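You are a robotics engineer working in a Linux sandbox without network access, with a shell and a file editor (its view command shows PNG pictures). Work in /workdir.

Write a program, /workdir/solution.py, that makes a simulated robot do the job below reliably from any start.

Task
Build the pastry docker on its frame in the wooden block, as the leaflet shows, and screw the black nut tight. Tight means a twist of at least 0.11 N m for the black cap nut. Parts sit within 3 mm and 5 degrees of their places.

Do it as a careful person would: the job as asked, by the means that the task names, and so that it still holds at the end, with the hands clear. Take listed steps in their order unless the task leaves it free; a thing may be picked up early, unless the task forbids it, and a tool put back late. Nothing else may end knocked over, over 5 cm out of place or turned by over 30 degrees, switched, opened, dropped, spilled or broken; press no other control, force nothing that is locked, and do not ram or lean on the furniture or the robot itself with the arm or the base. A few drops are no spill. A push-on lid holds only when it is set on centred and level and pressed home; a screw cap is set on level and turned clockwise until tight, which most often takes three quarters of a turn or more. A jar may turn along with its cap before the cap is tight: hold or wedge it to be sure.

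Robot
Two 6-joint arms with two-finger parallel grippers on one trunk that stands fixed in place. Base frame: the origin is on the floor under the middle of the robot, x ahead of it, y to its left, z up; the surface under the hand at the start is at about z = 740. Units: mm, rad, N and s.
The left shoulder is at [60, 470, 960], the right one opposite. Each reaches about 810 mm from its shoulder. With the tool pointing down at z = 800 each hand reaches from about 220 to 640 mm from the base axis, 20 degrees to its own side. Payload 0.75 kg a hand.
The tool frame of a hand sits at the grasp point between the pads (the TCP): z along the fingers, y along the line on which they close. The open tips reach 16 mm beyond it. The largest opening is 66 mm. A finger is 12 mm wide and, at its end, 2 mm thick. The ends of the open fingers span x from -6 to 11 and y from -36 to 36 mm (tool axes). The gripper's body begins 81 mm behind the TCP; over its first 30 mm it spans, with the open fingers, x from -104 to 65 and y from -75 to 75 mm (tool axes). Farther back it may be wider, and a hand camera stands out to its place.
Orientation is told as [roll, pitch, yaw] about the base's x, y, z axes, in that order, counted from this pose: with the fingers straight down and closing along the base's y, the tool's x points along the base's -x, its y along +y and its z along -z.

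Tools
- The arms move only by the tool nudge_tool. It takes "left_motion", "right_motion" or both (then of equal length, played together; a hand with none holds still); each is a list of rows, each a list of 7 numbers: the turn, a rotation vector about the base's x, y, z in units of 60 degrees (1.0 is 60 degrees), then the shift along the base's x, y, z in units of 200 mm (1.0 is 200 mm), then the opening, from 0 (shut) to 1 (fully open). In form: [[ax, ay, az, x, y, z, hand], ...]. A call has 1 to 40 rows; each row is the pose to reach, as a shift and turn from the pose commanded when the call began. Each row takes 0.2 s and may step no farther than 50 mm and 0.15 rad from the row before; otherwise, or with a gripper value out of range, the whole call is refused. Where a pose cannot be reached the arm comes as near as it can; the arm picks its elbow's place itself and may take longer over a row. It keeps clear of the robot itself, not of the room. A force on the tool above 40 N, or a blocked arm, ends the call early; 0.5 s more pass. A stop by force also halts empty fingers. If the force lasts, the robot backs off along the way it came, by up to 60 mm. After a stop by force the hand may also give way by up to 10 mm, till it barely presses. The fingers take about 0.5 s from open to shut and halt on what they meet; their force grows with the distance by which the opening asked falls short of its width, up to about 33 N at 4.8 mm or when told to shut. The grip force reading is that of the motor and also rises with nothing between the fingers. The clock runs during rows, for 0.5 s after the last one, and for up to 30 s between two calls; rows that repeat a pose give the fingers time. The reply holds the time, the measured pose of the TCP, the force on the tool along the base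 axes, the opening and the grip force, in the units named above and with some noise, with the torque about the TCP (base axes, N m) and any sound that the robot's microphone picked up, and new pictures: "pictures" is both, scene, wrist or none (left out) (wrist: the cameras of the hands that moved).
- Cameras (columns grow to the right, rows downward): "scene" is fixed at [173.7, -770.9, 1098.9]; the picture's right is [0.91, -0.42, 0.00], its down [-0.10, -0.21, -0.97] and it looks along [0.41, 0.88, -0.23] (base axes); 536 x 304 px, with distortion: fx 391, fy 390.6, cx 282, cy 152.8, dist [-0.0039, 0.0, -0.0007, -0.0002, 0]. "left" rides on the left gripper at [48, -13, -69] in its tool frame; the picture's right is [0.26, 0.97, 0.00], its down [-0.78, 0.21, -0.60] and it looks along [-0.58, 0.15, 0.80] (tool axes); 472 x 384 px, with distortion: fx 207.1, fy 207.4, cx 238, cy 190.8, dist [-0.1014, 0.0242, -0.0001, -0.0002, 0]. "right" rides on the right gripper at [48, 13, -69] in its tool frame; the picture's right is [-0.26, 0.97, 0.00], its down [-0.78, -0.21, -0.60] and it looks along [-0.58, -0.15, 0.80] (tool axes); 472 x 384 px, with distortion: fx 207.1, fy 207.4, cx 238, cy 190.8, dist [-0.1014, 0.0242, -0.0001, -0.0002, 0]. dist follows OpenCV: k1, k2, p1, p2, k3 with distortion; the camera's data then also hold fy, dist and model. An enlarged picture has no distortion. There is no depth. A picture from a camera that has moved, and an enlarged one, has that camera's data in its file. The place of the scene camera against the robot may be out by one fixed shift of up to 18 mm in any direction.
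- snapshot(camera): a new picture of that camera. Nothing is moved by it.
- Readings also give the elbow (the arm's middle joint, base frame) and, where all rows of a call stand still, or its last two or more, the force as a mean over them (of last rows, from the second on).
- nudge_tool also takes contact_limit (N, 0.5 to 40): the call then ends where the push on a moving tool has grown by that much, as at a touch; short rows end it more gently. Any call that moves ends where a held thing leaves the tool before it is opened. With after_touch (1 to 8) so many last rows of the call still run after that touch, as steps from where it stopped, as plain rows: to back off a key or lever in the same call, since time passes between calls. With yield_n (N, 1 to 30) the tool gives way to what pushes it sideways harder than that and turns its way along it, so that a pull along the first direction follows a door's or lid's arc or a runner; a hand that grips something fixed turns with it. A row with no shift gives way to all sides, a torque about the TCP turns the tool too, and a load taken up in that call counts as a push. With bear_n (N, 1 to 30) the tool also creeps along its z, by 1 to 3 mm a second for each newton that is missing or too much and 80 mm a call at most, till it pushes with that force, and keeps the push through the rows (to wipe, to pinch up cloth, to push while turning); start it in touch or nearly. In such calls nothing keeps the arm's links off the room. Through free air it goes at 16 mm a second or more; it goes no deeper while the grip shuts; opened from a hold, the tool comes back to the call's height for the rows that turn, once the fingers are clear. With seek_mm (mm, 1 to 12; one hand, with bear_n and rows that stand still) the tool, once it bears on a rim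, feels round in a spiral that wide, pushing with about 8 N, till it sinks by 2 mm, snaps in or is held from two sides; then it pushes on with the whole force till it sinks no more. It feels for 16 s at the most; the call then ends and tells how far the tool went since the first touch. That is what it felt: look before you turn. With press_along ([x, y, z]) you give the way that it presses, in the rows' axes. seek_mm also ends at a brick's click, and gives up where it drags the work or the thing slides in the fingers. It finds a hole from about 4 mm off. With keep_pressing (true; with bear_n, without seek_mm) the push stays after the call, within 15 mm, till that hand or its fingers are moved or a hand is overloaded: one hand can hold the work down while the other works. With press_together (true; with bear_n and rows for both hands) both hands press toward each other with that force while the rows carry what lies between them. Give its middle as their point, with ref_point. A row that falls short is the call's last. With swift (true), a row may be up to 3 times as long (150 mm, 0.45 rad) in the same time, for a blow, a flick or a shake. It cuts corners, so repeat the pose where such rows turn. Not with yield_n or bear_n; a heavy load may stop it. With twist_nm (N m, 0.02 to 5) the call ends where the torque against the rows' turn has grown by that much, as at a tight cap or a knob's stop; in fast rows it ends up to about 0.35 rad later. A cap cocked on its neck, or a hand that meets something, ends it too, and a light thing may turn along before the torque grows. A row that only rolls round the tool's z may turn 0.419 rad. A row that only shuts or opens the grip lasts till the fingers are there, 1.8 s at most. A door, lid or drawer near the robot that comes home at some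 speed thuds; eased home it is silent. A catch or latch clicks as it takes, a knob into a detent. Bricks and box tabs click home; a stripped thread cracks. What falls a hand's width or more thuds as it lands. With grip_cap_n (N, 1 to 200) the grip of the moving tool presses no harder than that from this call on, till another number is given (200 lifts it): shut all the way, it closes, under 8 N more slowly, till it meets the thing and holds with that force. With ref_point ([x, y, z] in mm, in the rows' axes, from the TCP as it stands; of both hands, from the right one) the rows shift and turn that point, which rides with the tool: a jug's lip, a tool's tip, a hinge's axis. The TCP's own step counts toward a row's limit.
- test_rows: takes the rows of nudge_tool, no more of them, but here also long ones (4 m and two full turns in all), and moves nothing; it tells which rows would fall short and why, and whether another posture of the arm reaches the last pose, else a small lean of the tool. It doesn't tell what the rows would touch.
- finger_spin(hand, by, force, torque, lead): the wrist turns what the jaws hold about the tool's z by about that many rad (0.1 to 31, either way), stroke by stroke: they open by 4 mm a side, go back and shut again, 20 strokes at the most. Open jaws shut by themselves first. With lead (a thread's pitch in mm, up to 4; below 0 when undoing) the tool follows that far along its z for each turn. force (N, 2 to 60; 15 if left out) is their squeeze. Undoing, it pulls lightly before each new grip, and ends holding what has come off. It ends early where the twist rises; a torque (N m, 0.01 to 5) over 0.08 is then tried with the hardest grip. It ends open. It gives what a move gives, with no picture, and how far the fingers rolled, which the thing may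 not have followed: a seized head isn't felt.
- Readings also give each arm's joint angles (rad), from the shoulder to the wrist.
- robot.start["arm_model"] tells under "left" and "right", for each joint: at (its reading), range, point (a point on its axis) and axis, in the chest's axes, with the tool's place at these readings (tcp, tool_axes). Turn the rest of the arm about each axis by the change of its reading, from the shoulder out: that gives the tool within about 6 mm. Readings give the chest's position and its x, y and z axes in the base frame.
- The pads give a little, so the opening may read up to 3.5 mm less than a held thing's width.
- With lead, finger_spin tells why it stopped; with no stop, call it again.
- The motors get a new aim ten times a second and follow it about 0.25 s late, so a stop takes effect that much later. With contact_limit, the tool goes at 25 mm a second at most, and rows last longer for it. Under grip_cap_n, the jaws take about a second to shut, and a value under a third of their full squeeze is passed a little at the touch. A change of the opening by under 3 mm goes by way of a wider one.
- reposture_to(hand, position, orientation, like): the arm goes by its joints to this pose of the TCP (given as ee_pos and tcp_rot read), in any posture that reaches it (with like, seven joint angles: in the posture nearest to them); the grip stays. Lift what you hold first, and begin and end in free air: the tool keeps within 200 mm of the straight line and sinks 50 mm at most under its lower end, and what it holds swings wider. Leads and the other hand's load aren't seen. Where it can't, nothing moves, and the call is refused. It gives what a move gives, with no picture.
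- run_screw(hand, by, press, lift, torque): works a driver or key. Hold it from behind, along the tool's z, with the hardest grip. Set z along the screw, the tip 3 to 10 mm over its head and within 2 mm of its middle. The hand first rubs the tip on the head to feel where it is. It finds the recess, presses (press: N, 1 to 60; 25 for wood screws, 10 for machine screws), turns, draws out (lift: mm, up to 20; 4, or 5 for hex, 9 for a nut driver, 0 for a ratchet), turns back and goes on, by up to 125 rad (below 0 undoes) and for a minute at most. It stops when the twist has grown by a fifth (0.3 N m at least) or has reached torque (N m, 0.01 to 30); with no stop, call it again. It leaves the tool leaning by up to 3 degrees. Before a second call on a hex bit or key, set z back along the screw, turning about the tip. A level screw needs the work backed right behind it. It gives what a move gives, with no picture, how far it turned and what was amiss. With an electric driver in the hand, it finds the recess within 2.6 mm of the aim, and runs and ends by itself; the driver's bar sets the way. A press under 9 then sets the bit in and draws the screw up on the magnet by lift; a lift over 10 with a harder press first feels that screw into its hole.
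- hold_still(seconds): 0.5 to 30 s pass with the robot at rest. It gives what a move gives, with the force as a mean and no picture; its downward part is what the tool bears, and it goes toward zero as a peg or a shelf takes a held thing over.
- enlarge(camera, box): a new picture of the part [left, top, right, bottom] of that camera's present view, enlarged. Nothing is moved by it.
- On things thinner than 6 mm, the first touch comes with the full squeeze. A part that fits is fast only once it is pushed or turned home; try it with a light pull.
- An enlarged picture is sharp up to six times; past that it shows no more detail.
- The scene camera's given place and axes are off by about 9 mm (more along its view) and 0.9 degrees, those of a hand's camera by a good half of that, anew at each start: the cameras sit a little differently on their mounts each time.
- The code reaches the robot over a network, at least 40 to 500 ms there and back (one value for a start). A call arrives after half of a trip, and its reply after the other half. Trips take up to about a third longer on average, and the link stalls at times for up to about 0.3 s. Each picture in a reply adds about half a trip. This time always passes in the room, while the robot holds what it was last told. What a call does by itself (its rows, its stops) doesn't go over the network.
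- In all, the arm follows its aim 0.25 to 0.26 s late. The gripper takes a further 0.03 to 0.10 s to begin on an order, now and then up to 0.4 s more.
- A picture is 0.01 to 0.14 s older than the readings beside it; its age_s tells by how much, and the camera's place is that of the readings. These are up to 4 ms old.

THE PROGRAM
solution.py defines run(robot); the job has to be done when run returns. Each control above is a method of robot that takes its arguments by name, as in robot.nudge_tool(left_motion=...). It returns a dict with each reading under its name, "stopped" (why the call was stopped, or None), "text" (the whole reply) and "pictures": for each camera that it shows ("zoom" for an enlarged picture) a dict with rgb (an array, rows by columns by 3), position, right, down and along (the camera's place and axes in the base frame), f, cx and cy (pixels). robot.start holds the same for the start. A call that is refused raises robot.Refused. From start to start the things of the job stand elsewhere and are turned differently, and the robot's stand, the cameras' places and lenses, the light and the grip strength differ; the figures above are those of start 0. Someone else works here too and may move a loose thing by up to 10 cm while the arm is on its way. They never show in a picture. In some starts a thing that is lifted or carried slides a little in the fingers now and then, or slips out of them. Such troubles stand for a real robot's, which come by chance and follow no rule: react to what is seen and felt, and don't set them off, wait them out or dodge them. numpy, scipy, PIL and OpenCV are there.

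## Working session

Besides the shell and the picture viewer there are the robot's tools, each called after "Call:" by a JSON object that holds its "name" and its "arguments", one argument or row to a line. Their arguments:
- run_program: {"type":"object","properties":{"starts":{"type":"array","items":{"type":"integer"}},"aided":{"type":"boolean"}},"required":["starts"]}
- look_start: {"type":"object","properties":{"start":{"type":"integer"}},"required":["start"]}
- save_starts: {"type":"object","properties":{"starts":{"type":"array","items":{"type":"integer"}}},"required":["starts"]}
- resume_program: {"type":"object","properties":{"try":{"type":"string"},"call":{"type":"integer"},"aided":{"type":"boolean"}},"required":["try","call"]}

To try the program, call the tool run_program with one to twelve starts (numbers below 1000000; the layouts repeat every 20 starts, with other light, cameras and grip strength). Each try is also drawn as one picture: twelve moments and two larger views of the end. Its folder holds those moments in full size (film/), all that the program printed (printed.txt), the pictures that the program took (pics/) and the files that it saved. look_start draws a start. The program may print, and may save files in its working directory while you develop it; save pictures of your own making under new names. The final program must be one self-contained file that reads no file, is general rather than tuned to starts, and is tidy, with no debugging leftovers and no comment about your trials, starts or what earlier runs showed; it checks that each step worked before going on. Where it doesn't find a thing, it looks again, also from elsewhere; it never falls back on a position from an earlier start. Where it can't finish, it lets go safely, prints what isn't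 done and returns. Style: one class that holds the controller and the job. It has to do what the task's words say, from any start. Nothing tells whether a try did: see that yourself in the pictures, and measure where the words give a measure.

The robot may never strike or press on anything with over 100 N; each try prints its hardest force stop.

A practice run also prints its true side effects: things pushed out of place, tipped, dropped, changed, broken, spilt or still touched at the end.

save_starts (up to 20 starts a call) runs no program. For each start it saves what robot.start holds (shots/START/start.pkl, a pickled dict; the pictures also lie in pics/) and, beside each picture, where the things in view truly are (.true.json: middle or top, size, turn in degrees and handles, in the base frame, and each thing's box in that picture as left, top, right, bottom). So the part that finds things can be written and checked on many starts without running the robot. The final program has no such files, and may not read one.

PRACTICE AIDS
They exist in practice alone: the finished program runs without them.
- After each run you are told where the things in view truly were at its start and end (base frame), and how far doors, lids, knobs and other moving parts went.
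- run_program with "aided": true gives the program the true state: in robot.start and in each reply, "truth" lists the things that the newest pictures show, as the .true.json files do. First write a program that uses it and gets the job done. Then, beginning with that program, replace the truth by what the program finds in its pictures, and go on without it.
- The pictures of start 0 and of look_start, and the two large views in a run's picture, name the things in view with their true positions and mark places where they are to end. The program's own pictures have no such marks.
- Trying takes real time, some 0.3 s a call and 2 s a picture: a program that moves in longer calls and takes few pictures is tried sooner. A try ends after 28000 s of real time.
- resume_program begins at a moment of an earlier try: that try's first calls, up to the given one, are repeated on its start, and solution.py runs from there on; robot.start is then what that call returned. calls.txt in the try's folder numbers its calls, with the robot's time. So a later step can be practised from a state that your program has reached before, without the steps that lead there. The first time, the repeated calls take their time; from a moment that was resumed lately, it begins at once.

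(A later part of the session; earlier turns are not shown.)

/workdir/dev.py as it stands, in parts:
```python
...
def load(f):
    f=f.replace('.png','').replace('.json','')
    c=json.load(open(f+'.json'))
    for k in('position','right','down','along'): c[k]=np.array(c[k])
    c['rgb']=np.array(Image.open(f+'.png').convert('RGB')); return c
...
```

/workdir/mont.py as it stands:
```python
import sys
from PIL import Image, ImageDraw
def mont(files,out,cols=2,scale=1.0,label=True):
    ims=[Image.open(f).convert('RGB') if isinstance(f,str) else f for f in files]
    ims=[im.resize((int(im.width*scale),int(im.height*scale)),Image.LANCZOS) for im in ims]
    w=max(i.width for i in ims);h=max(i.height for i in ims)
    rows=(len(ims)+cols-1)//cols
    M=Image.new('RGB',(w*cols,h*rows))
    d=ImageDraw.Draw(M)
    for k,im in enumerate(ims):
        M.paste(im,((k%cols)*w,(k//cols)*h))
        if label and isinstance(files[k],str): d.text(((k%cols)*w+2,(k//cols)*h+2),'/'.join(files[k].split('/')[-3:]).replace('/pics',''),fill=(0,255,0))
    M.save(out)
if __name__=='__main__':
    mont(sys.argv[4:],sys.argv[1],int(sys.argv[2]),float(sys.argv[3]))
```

Call:
{"name": "run_program", "arguments": {
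  "starts": [100,101,102,103,104,105,106,107,108,109,110,111]
}}

```text
start 100: the program ran to its end; ended at 277 s after 172 calls; force stops 0; side effects: docker frame tipped; picture: runs/047_start100/film.png
truly, at the start (base frame, mm): spiked wheel middle [507.0, 216.0, 754.0], turned -91.0 degrees; red spacer middle [632.0, -216.0, 754.0], turned -93.0 degrees; spiked wheel middle [517.0, -220.0, 754.0], turned -81.0 degrees; red spacer middle [620.0, 209.0, 754.0], turned -91.0 degrees; spiked wheel middle [617.0, 296.0, 754.0], turned -71.0 degrees; red spacer middle [507.0, -308.0, 754.0], turned -93.0 degrees; spiked wheel middle [618.0, -305.0, 754.0], turned -86.0 degrees; black cap nut middle [512.0, 304.0, 757.0], turned -91.0 degrees; docker frame middle [536.0, -13.0, 817.0], turned -90.0 degrees; wooden assembly block middle [536.0, 0.0, 783.0], turned -90.0 degrees; yellow cutting board middle [570.0, -263.0, 744.0], turned -93.0 degrees; yellow cutting board middle [566.0, 255.0, 744.0], turned -91.0 degrees
truly, at the end (base frame, mm): spiked wheel middle [459.0, 133.0, 762.0], turned -86.0 degrees; red spacer middle [632.0, -216.0, 754.0], turned -93.0 degrees; spiked wheel middle [517.0, -220.0, 754.0], turned -81.0 degrees; red spacer middle [620.0, 209.0, 754.0], turned -91.0 degrees; spiked wheel middle [367.0, 7.0, 745.0], turned -116.0 degrees; red spacer middle [507.0, -308.0, 754.0], turned -93.0 degrees; spiked wheel middle [618.0, -305.0, 754.0], turned -86.0 degrees; black cap nut middle [512.0, 304.0, 757.0], turned -91.0 degrees; yellow cutting board middle [566.0, 255.0, 744.0], turned -91.0 degrees; yellow cutting board middle [570.0, -263.0, 744.0], turned -93.0 degrees; docker frame middle [537.0, 135.0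, 758.0], turned 4.0 degrees
Not done: the frame's axle was not found. Still to fit: wheel, spacer, wheel, spacer, wheel, spacer, wheel, nut.

start 101: the program ran to its end; ended at 793 s after 424 calls; force stops 0; side effects: none; picture: runs/047_start101/film.png
truly, at the start (base frame, mm): spiked wheel middle [508.0, 210.0, 754.0], turned -90.0 degrees; red spacer middle [644.0, -209.0, 754.0], turned -101.0 degrees; spiked wheel middle [529.0, -197.0, 754.0], turned -89.0 degrees; red spacer middle [621.0, 205.0, 754.0], turned -90.0 degrees; spiked wheel middle [616.0, 292.0, 754.0], turned -70.0 degrees; red spacer middle [508.0, -283.0, 754.0], turned -101.0 degrees; spiked wheel middle [617.0, -296.0, 754.0], turned -94.0 degrees; black cap nut middle [511.0, 298.0, 757.0], turned -90.0 degrees; docker frame middle [536.0, -13.0, 817.0], turned -90.0 degrees; wooden assembly block middle [536.0, 0.0, 783.0], turned -90.0 degrees
truly, at the end (base frame, mm): spiked wheel middle [537.0, 65.0, 789.0], turned -122.0 degrees; spiked wheel middle [537.0, 65.0, 829.0], turned -122.0 degrees; red spacer middle [537.0, 65.0, 799.0], turned -134.0 degrees; spiked wheel middle [537.0, 65.0, 809.0], turned -123.0 degrees; red spacer middle [537.0, 65.0, 819.0], turned -73.0 degrees; spiked wheel middle [538.0, 65.0, 849.0], turned -62.0 degrees; black cap nut middle [538.0, 65.0, 864.0], turned -99.0 degrees; yellow cutting board middle [566.0, 250.0, 744.0], turned -90.0 degrees; yellow cutting board middle [576.0, -247.0, 744.0], turned -101.0 degrees; docker frame middle [533.0, -13.0, 817.0], turned -93.0 degrees
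The nut bears a twist of 0.29 N m.
The docker is built and its nut is tight.

start 102: the program ran to its end; ended at 740 s after 464 calls; force stops 0; side effects: none; picture: runs/047_start102/film.png
truly, at the start (base frame, mm): spiked wheel middle [513.0, 200.0, 754.0], turned -91.0 degrees; red spacer middle [626.0, -200.0, 754.0], turned -90.0 degrees; spiked wheel middle [511.0, -210.0, 754.0], turned -78.0 degrees; red spacer middle [626.0, 192.0, 754.0], turned -91.0 degrees; spiked wheel middle [623.0, 280.0, 754.0], turned -71.0 degrees; red spacer middle [506.0, -298.0, 754.0], turned -90.0 degrees; spiked wheel middle [616.0, -290.0, 754.0], turned -83.0 degrees; black cap nut middle [518.0, 288.0, 757.0], turned -91.0 degrees; docker frame middle [536.0, -13.0, 817.0], turned -90.0 degrees; wooden assembly block middle [536.0, 0.0, 783.0], turned -90.0 degrees; yellow cutting board middle [566.0, -250.0, 744.0], turned -90.0 degrees
truly, at the end (base frame, mm): spiked wheel middle [535.0, 64.0, 789.0], turned -128.0 degrees; spiked wheel middle [535.0, 64.0, 829.0], turned -90.0 degrees; red spacer middle [535.0, 64.0, 799.0], turned -128.0 degrees; spiked wheel middle [536.0, 64.0, 809.0], turned 58.0 degrees; red spacer middle [535.0, 64.0, 819.0], turned -53.0 degrees; spiked wheel middle [535.0, 64.0, 849.0], turned -30.0 degrees; black cap nut middle [536.0, 64.0, 864.0], turned -98.0 degrees; yellow cutting board middle [567.0, -250.0, 744.0], turned -90.0 degrees; yellow cutting board middle [572.0, 239.0, 744.0], turned -91.0 degrees; docker frame middle [533.0, -14.0, 817.0], turned -92.0 degrees; wooden assembly block middle [533.0, -1.0, 783.0], turned -92.0 degrees
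The nut bears a twist of 0.18 N m.
The docker is built and its nut is tight.

start 103: the program ran to its end; ended at 972 s after 503 calls; force stops 0; side effects: none; picture: runs/047_start103/film.png
truly, at the start (base frame, mm): spiked wheel middle [508.0, 210.0, 754.0], turned -90.0 degrees; red spacer middle [648.0, -198.0, 754.0], turned -99.0 degrees; spiked wheel middle [533.0, -190.0, 754.0], turned -87.0 degrees; red spacer middle [621.0, 205.0, 754.0], turned -90.0 degrees; spiked wheel middle [616.0, 292.0, 754.0], turned -70.0 degrees; red spacer middle [515.0, -277.0, 754.0], turned -99.0 degrees; spiked wheel middle [625.0, -286.0, 754.0], turned -92.0 degrees; black cap nut middle [511.0, 298.0, 757.0], turned -90.0 degrees; docker frame middle [536.0, -13.0, 817.0], turned -90.0 degrees; wooden assembly block middle [536.0, 0.0, 783.0], turned -90.0 degrees; yellow cutting board middle [566.0, 250.0, 744.0], turned -90.0 degrees; yellow cutting board middle [581.0, -238.0, 744.0], turned -99.0 degrees
truly, at the end (base frame, mm): spiked wheel middle [539.0, 61.0, 789.0], turned -123.0 degrees; red spacer middle [539.0, 61.0, 839.0], turned -71.0 degrees; spiked wheel middle [540.0, 61.0, 849.0], turned 147.0 degrees; spiked wheel middle [540.0, 62.0, 809.0], turned -123.0 degrees; red spacer middle [539.0, 62.0, 819.0], turned -69.0 degrees; spiked wheel middle [539.0, 62.0, 829.0], turned -93.0 degrees; black cap nut middle [539.0, 61.0, 864.0], turned -98.0 degrees; yellow cutting board middle [566.0, 249.0, 744.0], turned -90.0 degrees; yellow cutting board middle [581.0, -238.0, 744.0], turned -99.0 degrees; docker frame middle [535.0, -17.0, 817.0], turned -93.0 degrees; wooden assembly block middle [536.0, -4.0, 783.0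], turned -93.0 degrees
The nut bears a twist of 0.24 N m.
The docker is built and its nut is tight.

start 104: the program ran to its end; ended at 931 s after 450 calls; force stops 0; side effects: none; picture: runs/047_start104/film.png
truly, at the start (base frame, mm): spiked wheel middle [507.0, 217.0, 754.0], turned -94.0 degrees; red spacer middle [627.0, -182.0, 754.0], turned -90.0 degrees; spiked wheel middle [512.0, -193.0, 754.0], turned -78.0 degrees; red spacer middle [619.0, 205.0, 754.0], turned -94.0 degrees; spiked wheel middle [620.0, 292.0, 754.0], turned -74.0 degrees; red spacer middle [507.0, -281.0, 754.0], turned -90.0 degrees; spiked wheel middle [617.0, -272.0, 754.0], turned -83.0 degrees; black cap nut middle [515.0, 305.0, 757.0], turned -94.0 degrees; docker frame middle [536.0, -13.0, 817.0], turned -90.0 degrees; wooden assembly block middle [536.0, 0.0, 783.0], turned -90.0 degrees; yellow cutting board middle [567.0, -232.0, 744.0], turned -90.0 degrees; yellow cutting board middle [567.0, 253.0, 744.0], turned -94.0 degrees
truly, at the end (base frame, mm): spiked wheel middle [539.0, 61.0, 789.0], turned -121.0 degrees; spiked wheel middle [540.0, 61.0, 829.0], turned -89.0 degrees; red spacer middle [539.0, 61.0, 799.0], turned -131.0 degrees; spiked wheel middle [539.0, 61.0, 809.0], turned -121.0 degrees; red spacer middle [540.0, 61.0, 819.0], turned -59.0 degrees; spiked wheel middle [541.0, 61.0, 849.0], turned -29.0 degrees; black cap nut middle [541.0, 61.0, 864.0], turned -101.0 degrees; yellow cutting board middle [567.0, 253.0, 744.0], turned -94.0 degrees; yellow cutting board middle [567.0, -232.0, 744.0], turned -90.0 degrees; docker frame middle [537.0, -17.0, 817.0], turned -92.0 degrees; wooden assembly block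 middle [537.0, -3.0, 783.0], turned -91.0 degrees
The nut bears a twist of 0.22 N m.
The docker is built and its nut is tight.

start 105: the program ran to its end; ended at 879 s after 448 calls; force stops 0; side effects: none; picture: runs/047_start105/film.png
truly, at the start (base frame, mm): spiked wheel middle [511.0, 197.0, 754.0], turned -89.0 degrees; red spacer middle [625.0, -183.0, 754.0], turned -85.0 degrees; spiked wheel middle [511.0, -202.0, 754.0], turned -73.0 degrees; red spacer middle [625.0, 195.0, 754.0], turned -89.0 degrees; spiked wheel middle [617.0, 281.0, 754.0], turned -69.0 degrees; red spacer middle [513.0, -290.0, 754.0], turned -85.0 degrees; spiked wheel middle [622.0, -273.0, 754.0], turned -78.0 degrees; black cap nut middle [512.0, 285.0, 757.0], turned -89.0 degrees; docker frame middle [536.0, -13.0, 817.0], turned -90.0 degrees; wooden assembly block middle [536.0, 0.0, 783.0], turned -90.0 degrees
truly, at the end (base frame, mm): spiked wheel middle [543.0, 62.0, 789.0], turned -123.0 degrees; spiked wheel middle [544.0, 62.0, 829.0], turned -93.0 degrees; spiked wheel middle [544.0, 62.0, 849.0], turned -23.0 degrees; black cap nut middle [544.0, 63.0, 864.0], turned -95.0 degrees; yellow cutting board middle [568.0, -235.0, 744.0], turned -85.0 degrees; yellow cutting board middle [568.0, 238.0, 744.0], turned -89.0 degrees; docker frame middle [539.0, -16.0, 817.0], turned -93.0 degrees; wooden assembly block middle [539.0, -3.0, 783.0], turned -92.0 degrees
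The nut bears a twist of 0.20 N m.
The docker is built and its nut is tight.

start 106: the program ran to its end; ended at 852 s after 456 calls; force stops 0; side effects: none; picture: runs/047_start106/film.png
truly, at the start (base frame, mm): spiked wheel middle [509.0, 213.0, 754.0], turned -89.0 degrees; red spacer middle [626.0, -200.0, 754.0], turned -90.0 degrees; spiked wheel middle [511.0, -210.0, 754.0], turned -78.0 degrees; red spacer middle [622.0, 211.0, 754.0], turned -89.0 degrees; spiked wheel middle [615.0, 298.0, 754.0], turned -69.0 degrees; red spacer middle [506.0, -298.0, 754.0], turned -90.0 degrees; spiked wheel middle [616.0, -290.0, 754.0], turned -83.0 degrees; black cap nut middle [510.0, 301.0, 757.0], turned -89.0 degrees; docker frame middle [536.0, -13.0, 817.0], turned -90.0 degrees; wooden assembly block middle [536.0, 0.0, 783.0], turned -90.0 degrees; yellow cutting board middle [566.0, -250.0, 744.0], turned -90.0 degrees; yellow cutting board middle [566.0, 255.0, 744.0], turned -89.0 degrees
truly, at the end (base frame, mm): spiked wheel middle [538.0, 63.0, 789.0], turned -121.0 degrees; red spacer middle [539.0, 63.0, 839.0], turned -62.0 degrees; spiked wheel middle [539.0, 63.0, 829.0], turned -32.0 degrees; red spacer middle [538.0, 63.0, 799.0], turned -127.0 degrees; spiked wheel middle [538.0, 63.0, 809.0], turned -122.0 degrees; red spacer middle [538.0, 63.0, 819.0], turned -58.0 degrees; spiked wheel middle [539.0, 63.0, 849.0], turned -32.0 degrees; black cap nut middle [539.0, 63.0, 864.0], turned -96.0 degrees; yellow cutting board middle [566.0, 255.0, 744.0], turned -89.0 degrees; yellow cutting board middle [566.0, -250.0, 744.0], turned -90.0 degrees; docker frame middle [534.0, -15.0, 817.0], turned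 -93.0 degrees; wooden assembly block middle [535.0, -2.0, 783.0], turned -93.0 degrees
The nut bears a twist of 0.23 N m.
The docker is built and its nut is tight.

start 107: the program ran to its end; ended at 802 s after 441 calls; force stops 0; side effects: none; picture: runs/047_start107/film.png
truly, at the start (base frame, mm): spiked wheel middle [508.0, 210.0, 754.0], turned -90.0 degrees; red spacer middle [619.0, -184.0, 754.0], turned -81.0 degrees; spiked wheel middle [506.0, -211.0, 754.0], turned -69.0 degrees; red spacer middle [621.0, 205.0, 754.0], turned -90.0 degrees; spiked wheel middle [616.0, 292.0, 754.0], turned -70.0 degrees; red spacer middle [515.0, -299.0, 754.0], turned -81.0 degrees; spiked wheel middle [622.0, -275.0, 754.0], turned -74.0 degrees; black cap nut middle [511.0, 298.0, 757.0], turned -90.0 degrees; docker frame middle [536.0, -13.0, 817.0], turned -90.0 degrees; wooden assembly block middle [536.0, 0.0, 783.0], turned -90.0 degrees; yellow cutting board middle [567.0, -243.0, 744.0], turned -81.0 degrees
truly, at the end (base frame, mm): spiked wheel middle [538.0, 63.0, 789.0], turned -122.0 degrees; spiked wheel middle [539.0, 62.0, 829.0], turned -32.0 degrees; red spacer middle [539.0, 63.0, 799.0], turned -128.0 degrees; spiked wheel middle [539.0, 62.0, 809.0], turned -123.0 degrees; spiked wheel middle [539.0, 63.0, 849.0], turned -32.0 degrees; black cap nut middle [539.0, 63.0, 864.0], turned -97.0 degrees; yellow cutting board middle [566.0, 250.0, 744.0], turned -90.0 degrees; yellow cutting board middle [566.0, -241.0, 744.0], turned -81.0 degrees; docker frame middle [536.0, -16.0, 817.0], turned -92.0 degrees; wooden assembly block middle [537.0, -3.0, 783.0], turned -91.0 degrees
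The nut bears a twist of 0.21 N m.
The docker is built and its nut is tight.

start 108: the program ran to its end; ended at 925 s after 427 calls; force stops 0; side effects: none; picture: runs/047_start108/film.png
truly, at the start (base frame, mm): spiked wheel middle [508.0, 210.0, 754.0], turned -90.0 degrees; red spacer middle [653.0, -212.0, 754.0], turned -104.0 degrees; spiked wheel middle [539.0, -195.0, 754.0], turned -92.0 degrees; red spacer middle [621.0, 205.0, 754.0], turned -90.0 degrees; spiked wheel middle [616.0, 292.0, 754.0], turned -70.0 degrees; red spacer middle [513.0, -279.0, 754.0], turned -104.0 degrees; spiked wheel middle [622.0, -297.0, 754.0], turned -97.0 degrees; black cap nut middle [511.0, 298.0, 757.0], turned -90.0 degrees; docker frame middle [536.0, -13.0, 817.0], turned -90.0 degrees; wooden assembly block middle [536.0, 0.0, 783.0], turned -90.0 degrees; yellow cutting board middle [583.0, -246.0, 744.0], turned -104.0 degrees
truly, at the end (base frame, mm): spiked wheel middle [538.0, 64.0, 789.0], turned -120.0 degrees; red spacer middle [538.0, 64.0, 839.0], turned -76.0 degrees; spiked wheel middle [538.0, 64.0, 829.0], turned -121.0 degrees; red spacer middle [538.0, 64.0, 799.0], turned -126.0 degrees; spiked wheel middle [538.0, 64.0, 809.0], turned -120.0 degrees; red spacer middle [538.0, 64.0, 819.0], turned -76.0 degrees; spiked wheel middle [538.0, 63.0, 849.0], turned -61.0 degrees; black cap nut middle [538.0, 64.0, 864.0], turned -96.0 degrees; yellow cutting board middle [566.0, 248.0, 744.0], turned -90.0 degrees; yellow cutting board middle [584.0, -246.0, 744.0], turned -104.0 degrees; docker frame middle [536.0, -15.0, 817.0], turned -92.0 degrees; wooden assembly block middle [536.0, -2.0, 783.0],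 turned -91.0 degrees
The nut bears a twist of 0.22 N m.
The docker is built and its nut is tight.

start 109: the program ran to its end; ended at 751 s after 435 calls; force stops 0; side effects: none; picture: runs/047_start109/film.png
truly, at the start (base frame, mm): spiked wheel middle [509.0, 210.0, 754.0], turned -95.0 degrees; red spacer middle [633.0, -199.0, 754.0], turned -94.0 degrees; spiked wheel middle [518.0, -201.0, 754.0], turned -82.0 degrees; red spacer middle [621.0, 194.0, 754.0], turned -95.0 degrees; spiked wheel middle [624.0, 282.0, 754.0], turned -75.0 degrees; red spacer middle [507.0, -288.0, 754.0], turned -94.0 degrees; spiked wheel middle [617.0, -288.0, 754.0], turned -87.0 degrees; black cap nut middle [520.0, 297.0, 757.0], turned -95.0 degrees; docker frame middle [536.0, -13.0, 817.0], turned -90.0 degrees; wooden assembly block middle [536.0, 0.0, 783.0], turned -90.0 degrees; yellow cutting board middle [570.0, -244.0, 744.0], turned -94.0 degrees; yellow cutting board middle [570.0, 244.0, 744.0], turned -95.0 degrees
truly, at the end (base frame, mm): spiked wheel middle [537.0, 65.0, 789.0], turned -123.0 degrees; spiked wheel middle [536.0, 65.0, 829.0], turned -92.0 degrees; red spacer middle [536.0, 65.0, 799.0], turned -133.0 degrees; spiked wheel middle [536.0, 65.0, 809.0], turned -122.0 degrees; red spacer middle [536.0, 65.0, 819.0], turned -62.0 degrees; spiked wheel middle [537.0, 65.0, 849.0], turned -62.0 degrees; black cap nut middle [537.0, 65.0, 864.0], turned -103.0 degrees; yellow cutting board middle [570.0, 244.0, 744.0], turned -95.0 degrees; yellow cutting board middle [570.0, -244.0, 744.0], turned -94.0 degrees; docker frame middle [533.0, -14.0, 817.0], turned -92.0 degrees; wooden assembly block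 middle [534.0, -1.0, 783.0], turned -92.0 degrees
The nut bears a twist of 0.24 N m.
The docker is built and its nut is tight.

start 110: the program ran to its end; ended at 804 s after 498 calls; force stops 0; side effects: none; picture: runs/047_start110/film.png
truly, at the start (base frame, mm): spiked wheel middle [507.0, 209.0, 754.0], turned -97.0 degrees; red spacer middle [632.0, -197.0, 754.0], turned -92.0 degrees; spiked wheel middle [517.0, -202.0, 754.0], turned -80.0 degrees; red spacer middle [618.0, 191.0, 754.0], turned -97.0 degrees; spiked wheel middle [623.0, 278.0, 754.0], turned -77.0 degrees; red spacer middle [508.0, -290.0, 754.0], turned -92.0 degrees; spiked wheel middle [618.0, -286.0, 754.0], turned -85.0 degrees; black cap nut middle [520.0, 296.0, 757.0], turned -97.0 degrees; docker frame middle [536.0, -13.0, 817.0], turned -90.0 degrees; wooden assembly block middle [536.0, 0.0, 783.0], turned -90.0 degrees; yellow cutting board middle [570.0, -244.0, 744.0], turned -92.0 degrees
truly, at the end (base frame, mm): spiked wheel middle [542.0, 61.0, 789.0], turned -122.0 degrees; red spacer middle [542.0, 60.0, 839.0], turned -49.0 degrees; spiked wheel middle [542.0, 61.0, 829.0], turned -91.0 degrees; spiked wheel middle [542.0, 61.0, 809.0], turned -121.0 degrees; spiked wheel middle [542.0, 60.0, 849.0], turned -61.0 degrees; black cap nut middle [542.0, 60.0, 864.0], turned -101.0 degrees; yellow cutting board middle [569.0, 241.0, 744.0], turned -97.0 degrees; yellow cutting board middle [570.0, -244.0, 744.0], turned -93.0 degrees; docker frame middle [538.0, -18.0, 817.0], turned -93.0 degrees; wooden assembly block middle [539.0, -5.0, 783.0], turned -92.0 degrees
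The nut bears a twist of 0.24 N m.
The docker is built and its nut is tight.

start 111: the program ran to its end; ended at 831 s after 435 calls; force stops 0; side effects: none; picture: runs/047_start111/film.png
truly, at the start (base frame, mm): spiked wheel middle [508.0, 210.0, 754.0], turned -90.0 degrees; red spacer middle [638.0, -201.0, 754.0], turned -96.0 degrees; spiked wheel middle [522.0, -200.0, 754.0], turned -84.0 degrees; red spacer middle [621.0, 205.0, 754.0], turned -90.0 degrees; spiked wheel middle [616.0, 292.0, 754.0], turned -70.0 degrees; red spacer middle [508.0, -287.0, 754.0], turned -96.0 degrees; spiked wheel middle [619.0, -290.0, 754.0], turned -89.0 degrees; black cap nut middle [511.0, 298.0, 757.0], turned -90.0 degrees; docker frame middle [536.0, -13.0, 817.0], turned -90.0 degrees; wooden assembly block middle [536.0, 0.0, 783.0], turned -90.0 degrees; yellow cutting board middle [573.0, -245.0, 744.0], turned -96.0 degrees; yellow cutting board middle [566.0, 250.0, 744.0], turned -90.0 degrees
truly, at the end (base frame, mm): spiked wheel middle [537.0, 63.0, 789.0], turned -121.0 degrees; spiked wheel middle [538.0, 63.0, 829.0], turned -121.0 degrees; spiked wheel middle [538.0, 63.0, 809.0], turned -121.0 degrees; spiked wheel middle [538.0, 64.0, 849.0], turned -61.0 degrees; black cap nut middle [539.0, 63.0, 864.0], turned -97.0 degrees; yellow cutting board middle [566.0, 250.0, 744.0], turned -90.0 degrees; yellow cutting board middle [573.0, -245.0, 744.0], turned -96.0 degrees; docker frame middle [536.0, -15.0, 817.0], turned -91.0 degrees; wooden assembly block middle [537.0, -2.0, 783.0], turned -91.0 degrees
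The nut bears a twist of 0.19 N m.
The docker is built and its nut is tight.
```

```bash
cd /workdir && cp solution.py final_047.py && rm -rf src_047 && cp -r src src_047; ls runs/047_start100/pics | grep png | sed 's/.png//' | sed -n '28,80p' | tr '\n' ' '; echo; sed -n '52,125p' runs/047_start100/calls.txt | sed 's/ s nudge_tool/n/; s/ s enlarge/E/; s/ s snapshot/S/; s/ s reposture_to/ REPOSTURE/' | tr '\n' ';'
```

```text
063_zoom 065_zoom 066_zoom 078_zoom 081_zoom 082_zoom 085_zoom 086_zoom 088_left 091_left 092_zoom 093_zoom 097_zoom 110_left 112_left 113_zoom 114_zoom 115_zoom 116_zoom 119_left 121_left 122_zoom 126_zoom 130_zoom 133_zoom 134_zoom 141_left 143_zoom 146_left 148_zoom 150_zoom 154_right 156_zoom 159_right 161_zoom 165_left 167_left 169_left 172_zoom 174_zoom 176_left 178_zoom 181_zoom 183_left 187_right 189_right 191_zoom 193_right 196_zoom 198_right 200_zoom 203_right 
52 70.5E;53 74.9n;54 75.0E;55 75.2E;56 76.9n;57 78.3n;58 79.5n;59 81.1n;60 83.3n;61 84.8n;62 85.6 REPOSTURE;63 87.0n;64 88.3n;65 88.4E;66 90.7n;67 90.8E;68 91.1E;69 94.2n;70 94.3E;71 94.5E;72 98.2n;73 98.3S;74 101.9n;75 102.0S;76 102.3E;77 102.7E;78 108.1n;79 109.5n;80 109.6E;81 111.1n;82 112.4n;83 113.6n;84 115.8n;85 116.7 REPOSTURE;86 118.1n;87 119.3n;88 120.3n;89 121.5n;90 124.9n;91 125.0S;92 128.6n;93 128.7S;94 128.9E;95 129.4E;96 130.9E;97 131.4E;98 136.2n;99 136.3S;100 139.9n;101 140.0S;102 140.2E;103 144.0n;104 145.4n;105 145.5E;106 147.0n;107 148.7n;108 149.9n;109 150.0E;110 154.2n;111 154.3E;112 154.5E;113 158.7n;114 160.9n;115 162.2n;116 163.6n;117 167.0n;118 167.1S;119 169.3n;120 169.4E;121 172.9n;122 173.0S;123 176.4n;124 176.5E;125 179.4n;
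```

View /workdir/runs/047_start100/film.png

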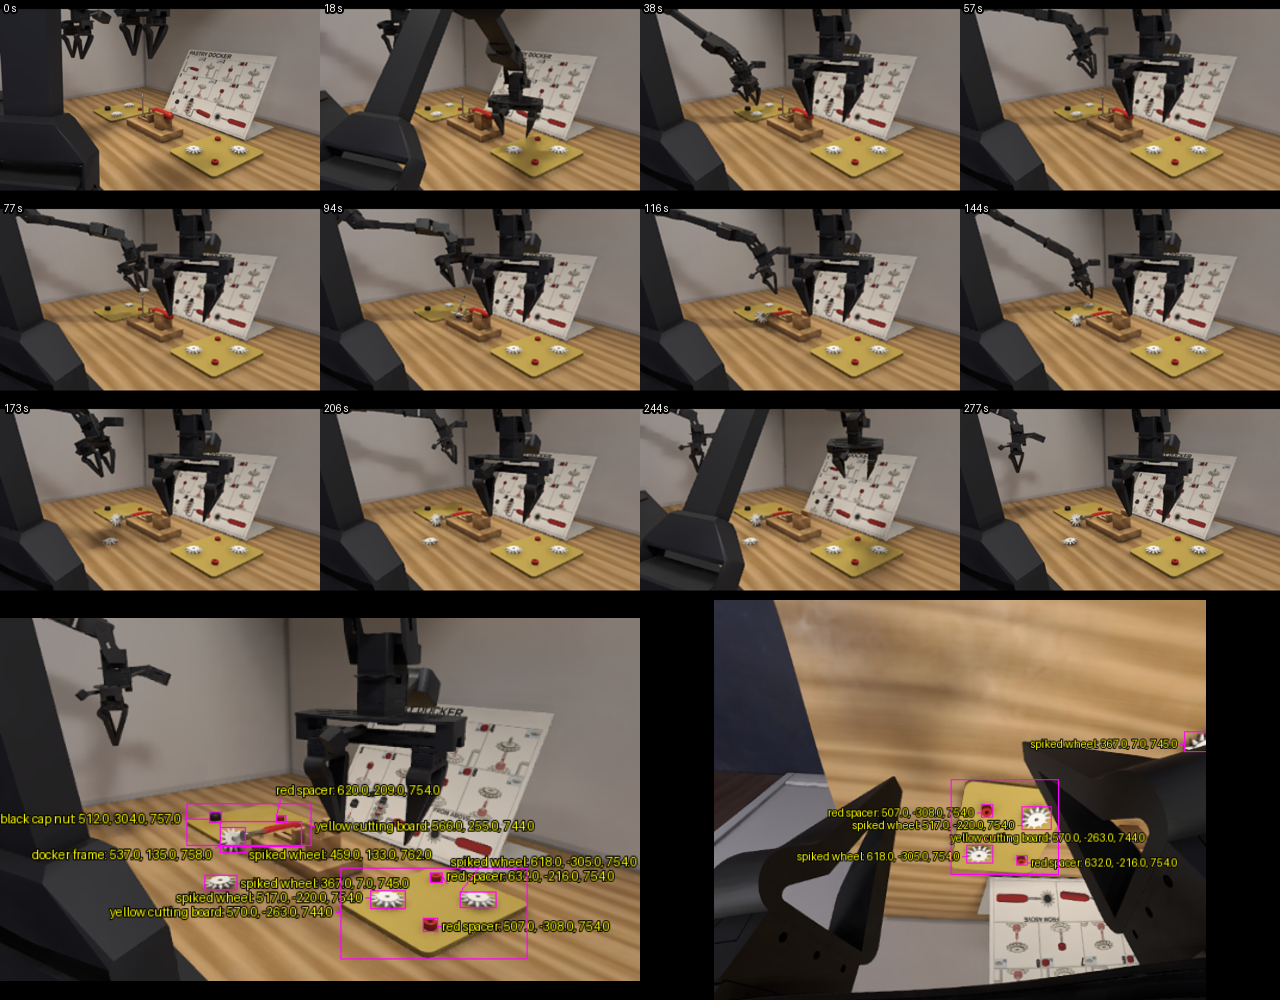

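```bash
cd /workdir && p=runs/047_start100/pics; ls runs/047_start100/film | head -14 | tr '\n' ' '; python mont.py m.png 4 0.75 $p/065_zoom.png $p/066_zoom.png $p/078_zoom.png $p/081_zoom.png $p/082_zoom.png $p/085_zoom.png $p/086_zoom.png $p/088_left.png $p/091_left.png $p/092_zoom.png $p/097_zoom.png $p/112_left.png; sed -n '56,65p' runs/047_start100/calls.txt; ls runs/047_start100
```

```text
00_0s.png 01_18s.png 02_38s.png 03_57s.png 04_77s.png 05_94s.png 06_116s.png 07_144s.png 08_173s.png 09_206s.png 10_244s.png 11_277s.png 56 76.9 s nudge_tool
57 78.3 s nudge_tool
58 79.5 s nudge_tool
59 81.1 s nudge_tool
60 83.3 s nudge_tool
61 84.8 s nudge_tool
62 85.6 s reposture_to
63 87.0 s nudge_tool
64 88.3 s nudge_tool
65 88.4 s enlarge
calls.txt
film
film.png
pics
printed.txt
solution.py
```

View /workdir/m.png

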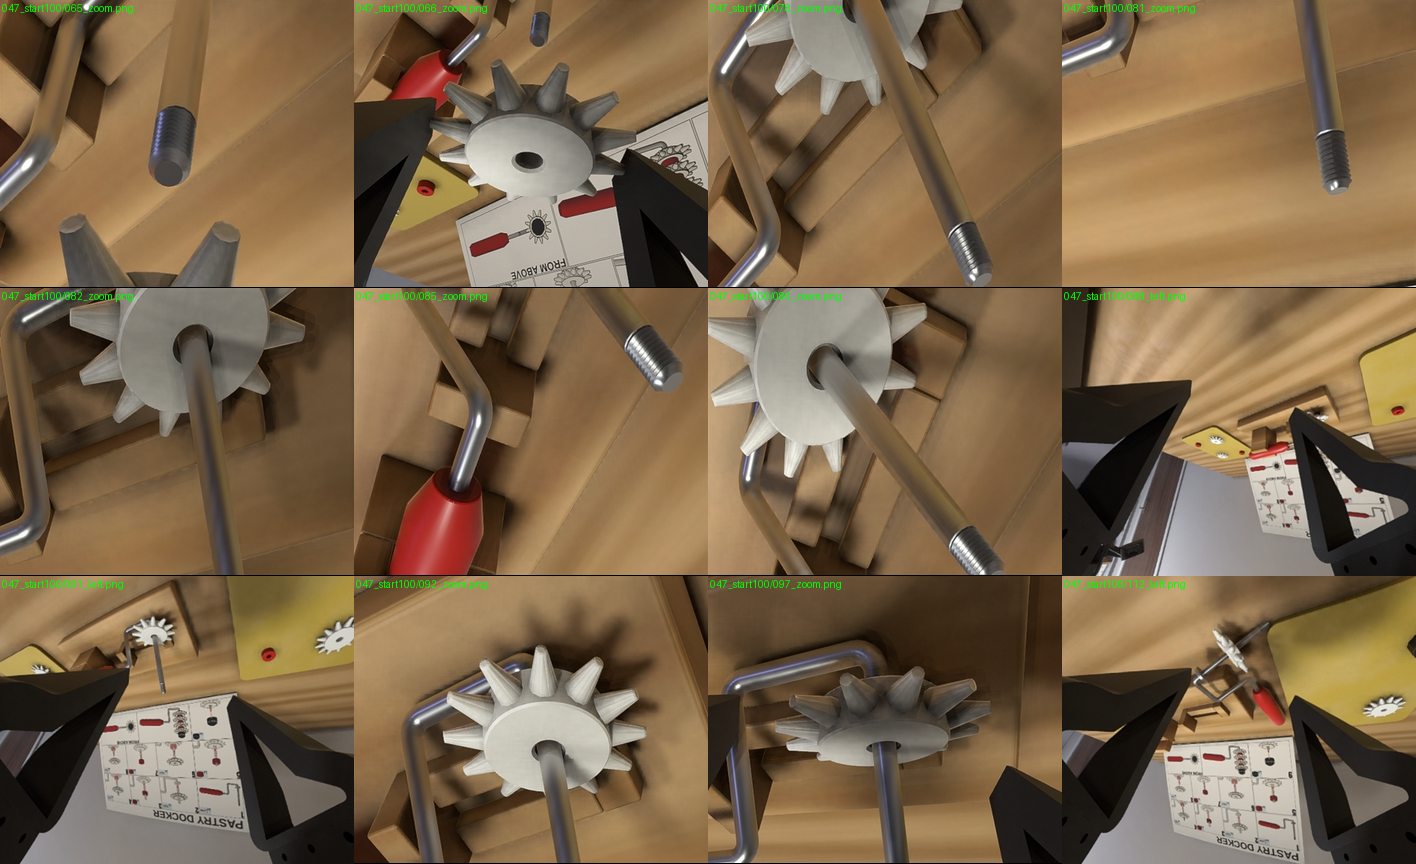

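```bash
cd /workdir && python - <<'E'
import json
for n in ('065_zoom','078_zoom','081_zoom'):
    J=json.load(open('runs/047_start100/pics/%s.json'%n)); J=J.get('camera',J) if isinstance(J.get('camera'),dict) else J
    print(n,J['position'])
E
python - <<'E'
import glob,re,numpy as np,collections
# threading attempts in logged runs: heights reached after each lowering
n=0; odd=[]
for f in sorted(glob.glob('runs/*/log.txt')):
    if int(f[5:8])<20: continue
    L=open(f).read().split('\n'); seq=[]; level=0; tips=0
    for l in L:
        if 'LEVEL' in l or 'DROP' in l:
            if level<7 and 'LEVEL' in l and seq:
                n+=1
                z=[s[2] for s in seq]
                low=[s for s in seq if s[2]<1.5]
                if low and low[0][2]>-3.5: odd.append((f[5:-8],level,[s.round(1).tolist() for s in seq][:7]))
            if 'LEVEL' in l: level=int(l.split()[-1])
            seq=[]
        m=re.search(r'\] from tip \[(.*)\]',l)
        if m: seq.append(np.array(m[1].split(),float))
print(n,len(odd))
for o in odd[-28:]: print(*o)
E
```

```text
065_zoom [490.9, 124.9, 966.5]
078_zoom [492.1, 123.1, 981.0]
081_zoom [468.8, 99.9, 953.8]
383 145
040_start5 1 [[1.6, 0.2, 3.4], [-0.6, 0.9, 4.2], [0.7, 1.2, 2.3], [1.1, 0.6, 2.7], [-1.7, 2.3, 0.3], [-0.4, 0.3, -5.4], [0.8, 0.3, -12.3]]
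040_start5 2 [[0.6, -1.1, 4.9], [-1.2, 0.6, 1.6], [-0.5, 1.4, 1.8], [0.2, 1.3, 2.1], [-1.1, 1.0, 2.6], [0.9, -0.2, -1.7], [1.8, 0.7, -7.2]]
040_start8 0 [[-0.4, -0.7, 3.9], [0.9, -0.6, -1.7], [0.2, 1.0, -8.8], [-0.2, 0.1, -12.3], [-0.2, 0.1, -12.3]]
040_start8 4 [[-0.4, 0.1, 0.1], [-0.6, -0.0, -5.5], [0.0, -0.0, -15.1], [0.0, -0.0, -15.1]]
040_start8 5 [[0.7, -0.8, 4.2], [-0.9, 0.1, -0.4], [-0.2, 0.4, -5.7], [0.3, -0.0, -13.4], [0.3, -0.0, -13.4]]
040_start9 2 [[-0.7, 1.0, 0.4], [-0.5, 0.2, 3.8], [0.1, -0.2, -5.5], [-0.0, 0.0, -13.3], [-0.0, 0.0, -13.3]]
041_start1 4 [[2.0, 0.4, 4.3], [-0.8, 1.1, 0.7], [-1.1, 0.0, 3.8], [0.1, -1.0, 2.9], [-0.6, -0.5, 5.2], [0.7, -0.4, -4.0], [0.6, -0.1, -13.2]]
041_start1 5 [[1.7, -0.0, 4.8], [0.4, 0.3, 1.1], [0.3, -1.4, -2.7], [-0.1, -0.0, -9.0], [0.4, 0.2, -12.9], [0.4, 0.2, -12.9]]
041_start10 1 [[0.1, 0.3, 3.4], [-0.4, -0.3, -3.1], [0.4, -0.1, -8.6], [0.4, -0.3, -11.6], [0.4, -0.3, -11.6]]
041_start10 2 [[-0.8, 1.4, -0.1], [-0.8, 1.1, 1.8], [-1.1, 0.8, -0.6], [-1.2, 0.3, -0.6], [-0.1, 1.3, -0.2], [-0.8, 0.3, -8.8], [-0.9, -0.1, -16.1]]
041_start10 3 [[1.2, 0.3, 3.5], [0.5, -0.2, 1.1], [-0.5, -0.6, -5.2], [-0.7, -0.7, -14.0], [-0.7, -0.7, -14.0]]
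041_start13 1 [[-1.3, 0.6, 1.1], [-0.9, 1.0, -0.7], [0.2, 0.2, 2.1], [-0.3, 0.0, -6.5], [0.2, -0.1, -14.4], [0.2, -0.1, -14.4]]
041_start13 2 [[-0.9, 1.3, 0.2], [0.5, -0.2, 5.9], [0.3, -0.2, -4.8], [0.1, -0.2, -11.7], [0.1, -0.2, -11.7]]
041_start4 1 [[-1.3, 1.8, 0.1], [1.3, -0.4, 5.0], [0.3, 0.9, 3.1], [0.7, 0.1, 3.4], [-0.5, -0.4, -5.3], [0.3, -0.3, -11.5], [0.3, -0.3, -11.5]]
041_start4 2 [[0.3, 2.6, 0.8], [1.5, -1.1, 5.2], [-2.2, 0.6, 1.3], [0.9, -0.6, 5.4], [0.5, -0.1, 3.2], [-0.0, -0.4, -3.3], [-0.7, -0.4, -8.5]]
041_start4 4 [[-0.6, 1.0, 0.1], [0.2, -0.4, 2.5], [-1.3, -0.5, -7.6], [-0.4, -0.6, -13.0], [-0.4, -0.6, -13.0]]
041_start4 5 [[1.1, -0.6, 5.2], [0.4, -0.3, 0.1], [0.2, -0.4, -5.5], [-0.8, -0.9, -12.1], [-0.8, -0.9, -12.1]]
041_start7 3 [[-0.5, 0.8, 4.2], [0.8, -0.4, 3.9], [-2.3, -0.9, 0.3], [-0.9, -0.8, 4.2], [0.1, -1.4, 4.6], [-0.5, -0.2, -5.4], [-2.5, -0.2, -14.6]]
043_start12 0 [[0.9, 1.0, 2.3], [0.0, 0.7, 0.9], [-0.9, 1.8, -8.8], [0.4, 0.4, -13.2], [0.4, 0.4, -13.2]]
043_start3 0 [[-2.6, 2.2, -2.1], [-1.3, 1.4, -6.6]]
043_start3 1 [[-0.2, 0.1, 4.4], [-0.2, -0.4, -3.4], [-2.3, -0.0, -9.9], [0.1, -0.9, -11.6], [0.1, -0.9, -11.6]]
043_start6 1 [[-0.6, 0.5, -1.3], [-1.5, -1.7, -6.5], [-0.6, -1.2, -13.8], [-0.6, -1.2, -13.8]]
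043_start6 2 [[-0.6, -0.9, 2.8], [-1.2, -0.1, -0.0], [-0.5, 1.2, 1.3], [-0.1, 0.1, 2.9], [0.9, -0.5, -5.3], [0.3, -1.1, -9.2], [0.3, -1.1, -9.2]]
043_start6 4 [[-0.8, 0.8, 1.0], [-0.2, 1.3, 2.4], [0.3, -0.1, 6.4], [-0.1, 0.2, -6.0], [-0.8, -0.0, -14.4], [-0.8, -0.0, -14.4]]
043_start9 0 [[-1.4, 1.3, 1.0], [1.2, -0.7, 5.4], [-0.3, 0.5, 2.5], [-0.2, -0.1, -6.8], [0.8, 0.3, -12.7], [0.8, 0.3, -12.7]]
043_start9 3 [[-0.2, 2.7, 2.0], [0.7, 0.7, 3.4], [1.0, 0.5, 3.4], [0.0, 1.0, 2.6], [-0.4, -0.1, 0.8], [-0.2, -0.4, -4.6], [0.2, -0.6, -11.6]]
043_start9 4 [[-0.8, 0.5, -1.1], [-1.7, 0.3, -6.5], [-0.7, -0.3, -12.4], [-0.7, -0.3, -12.4]]
044_start14 3 [[-1.1, 0.1, 0.5], [0.0, -0.4, 3.8], [0.7, 0.4, -4.2], [0.7, 0.1, -13.0], [0.7, 0.1, -13.0]]
```

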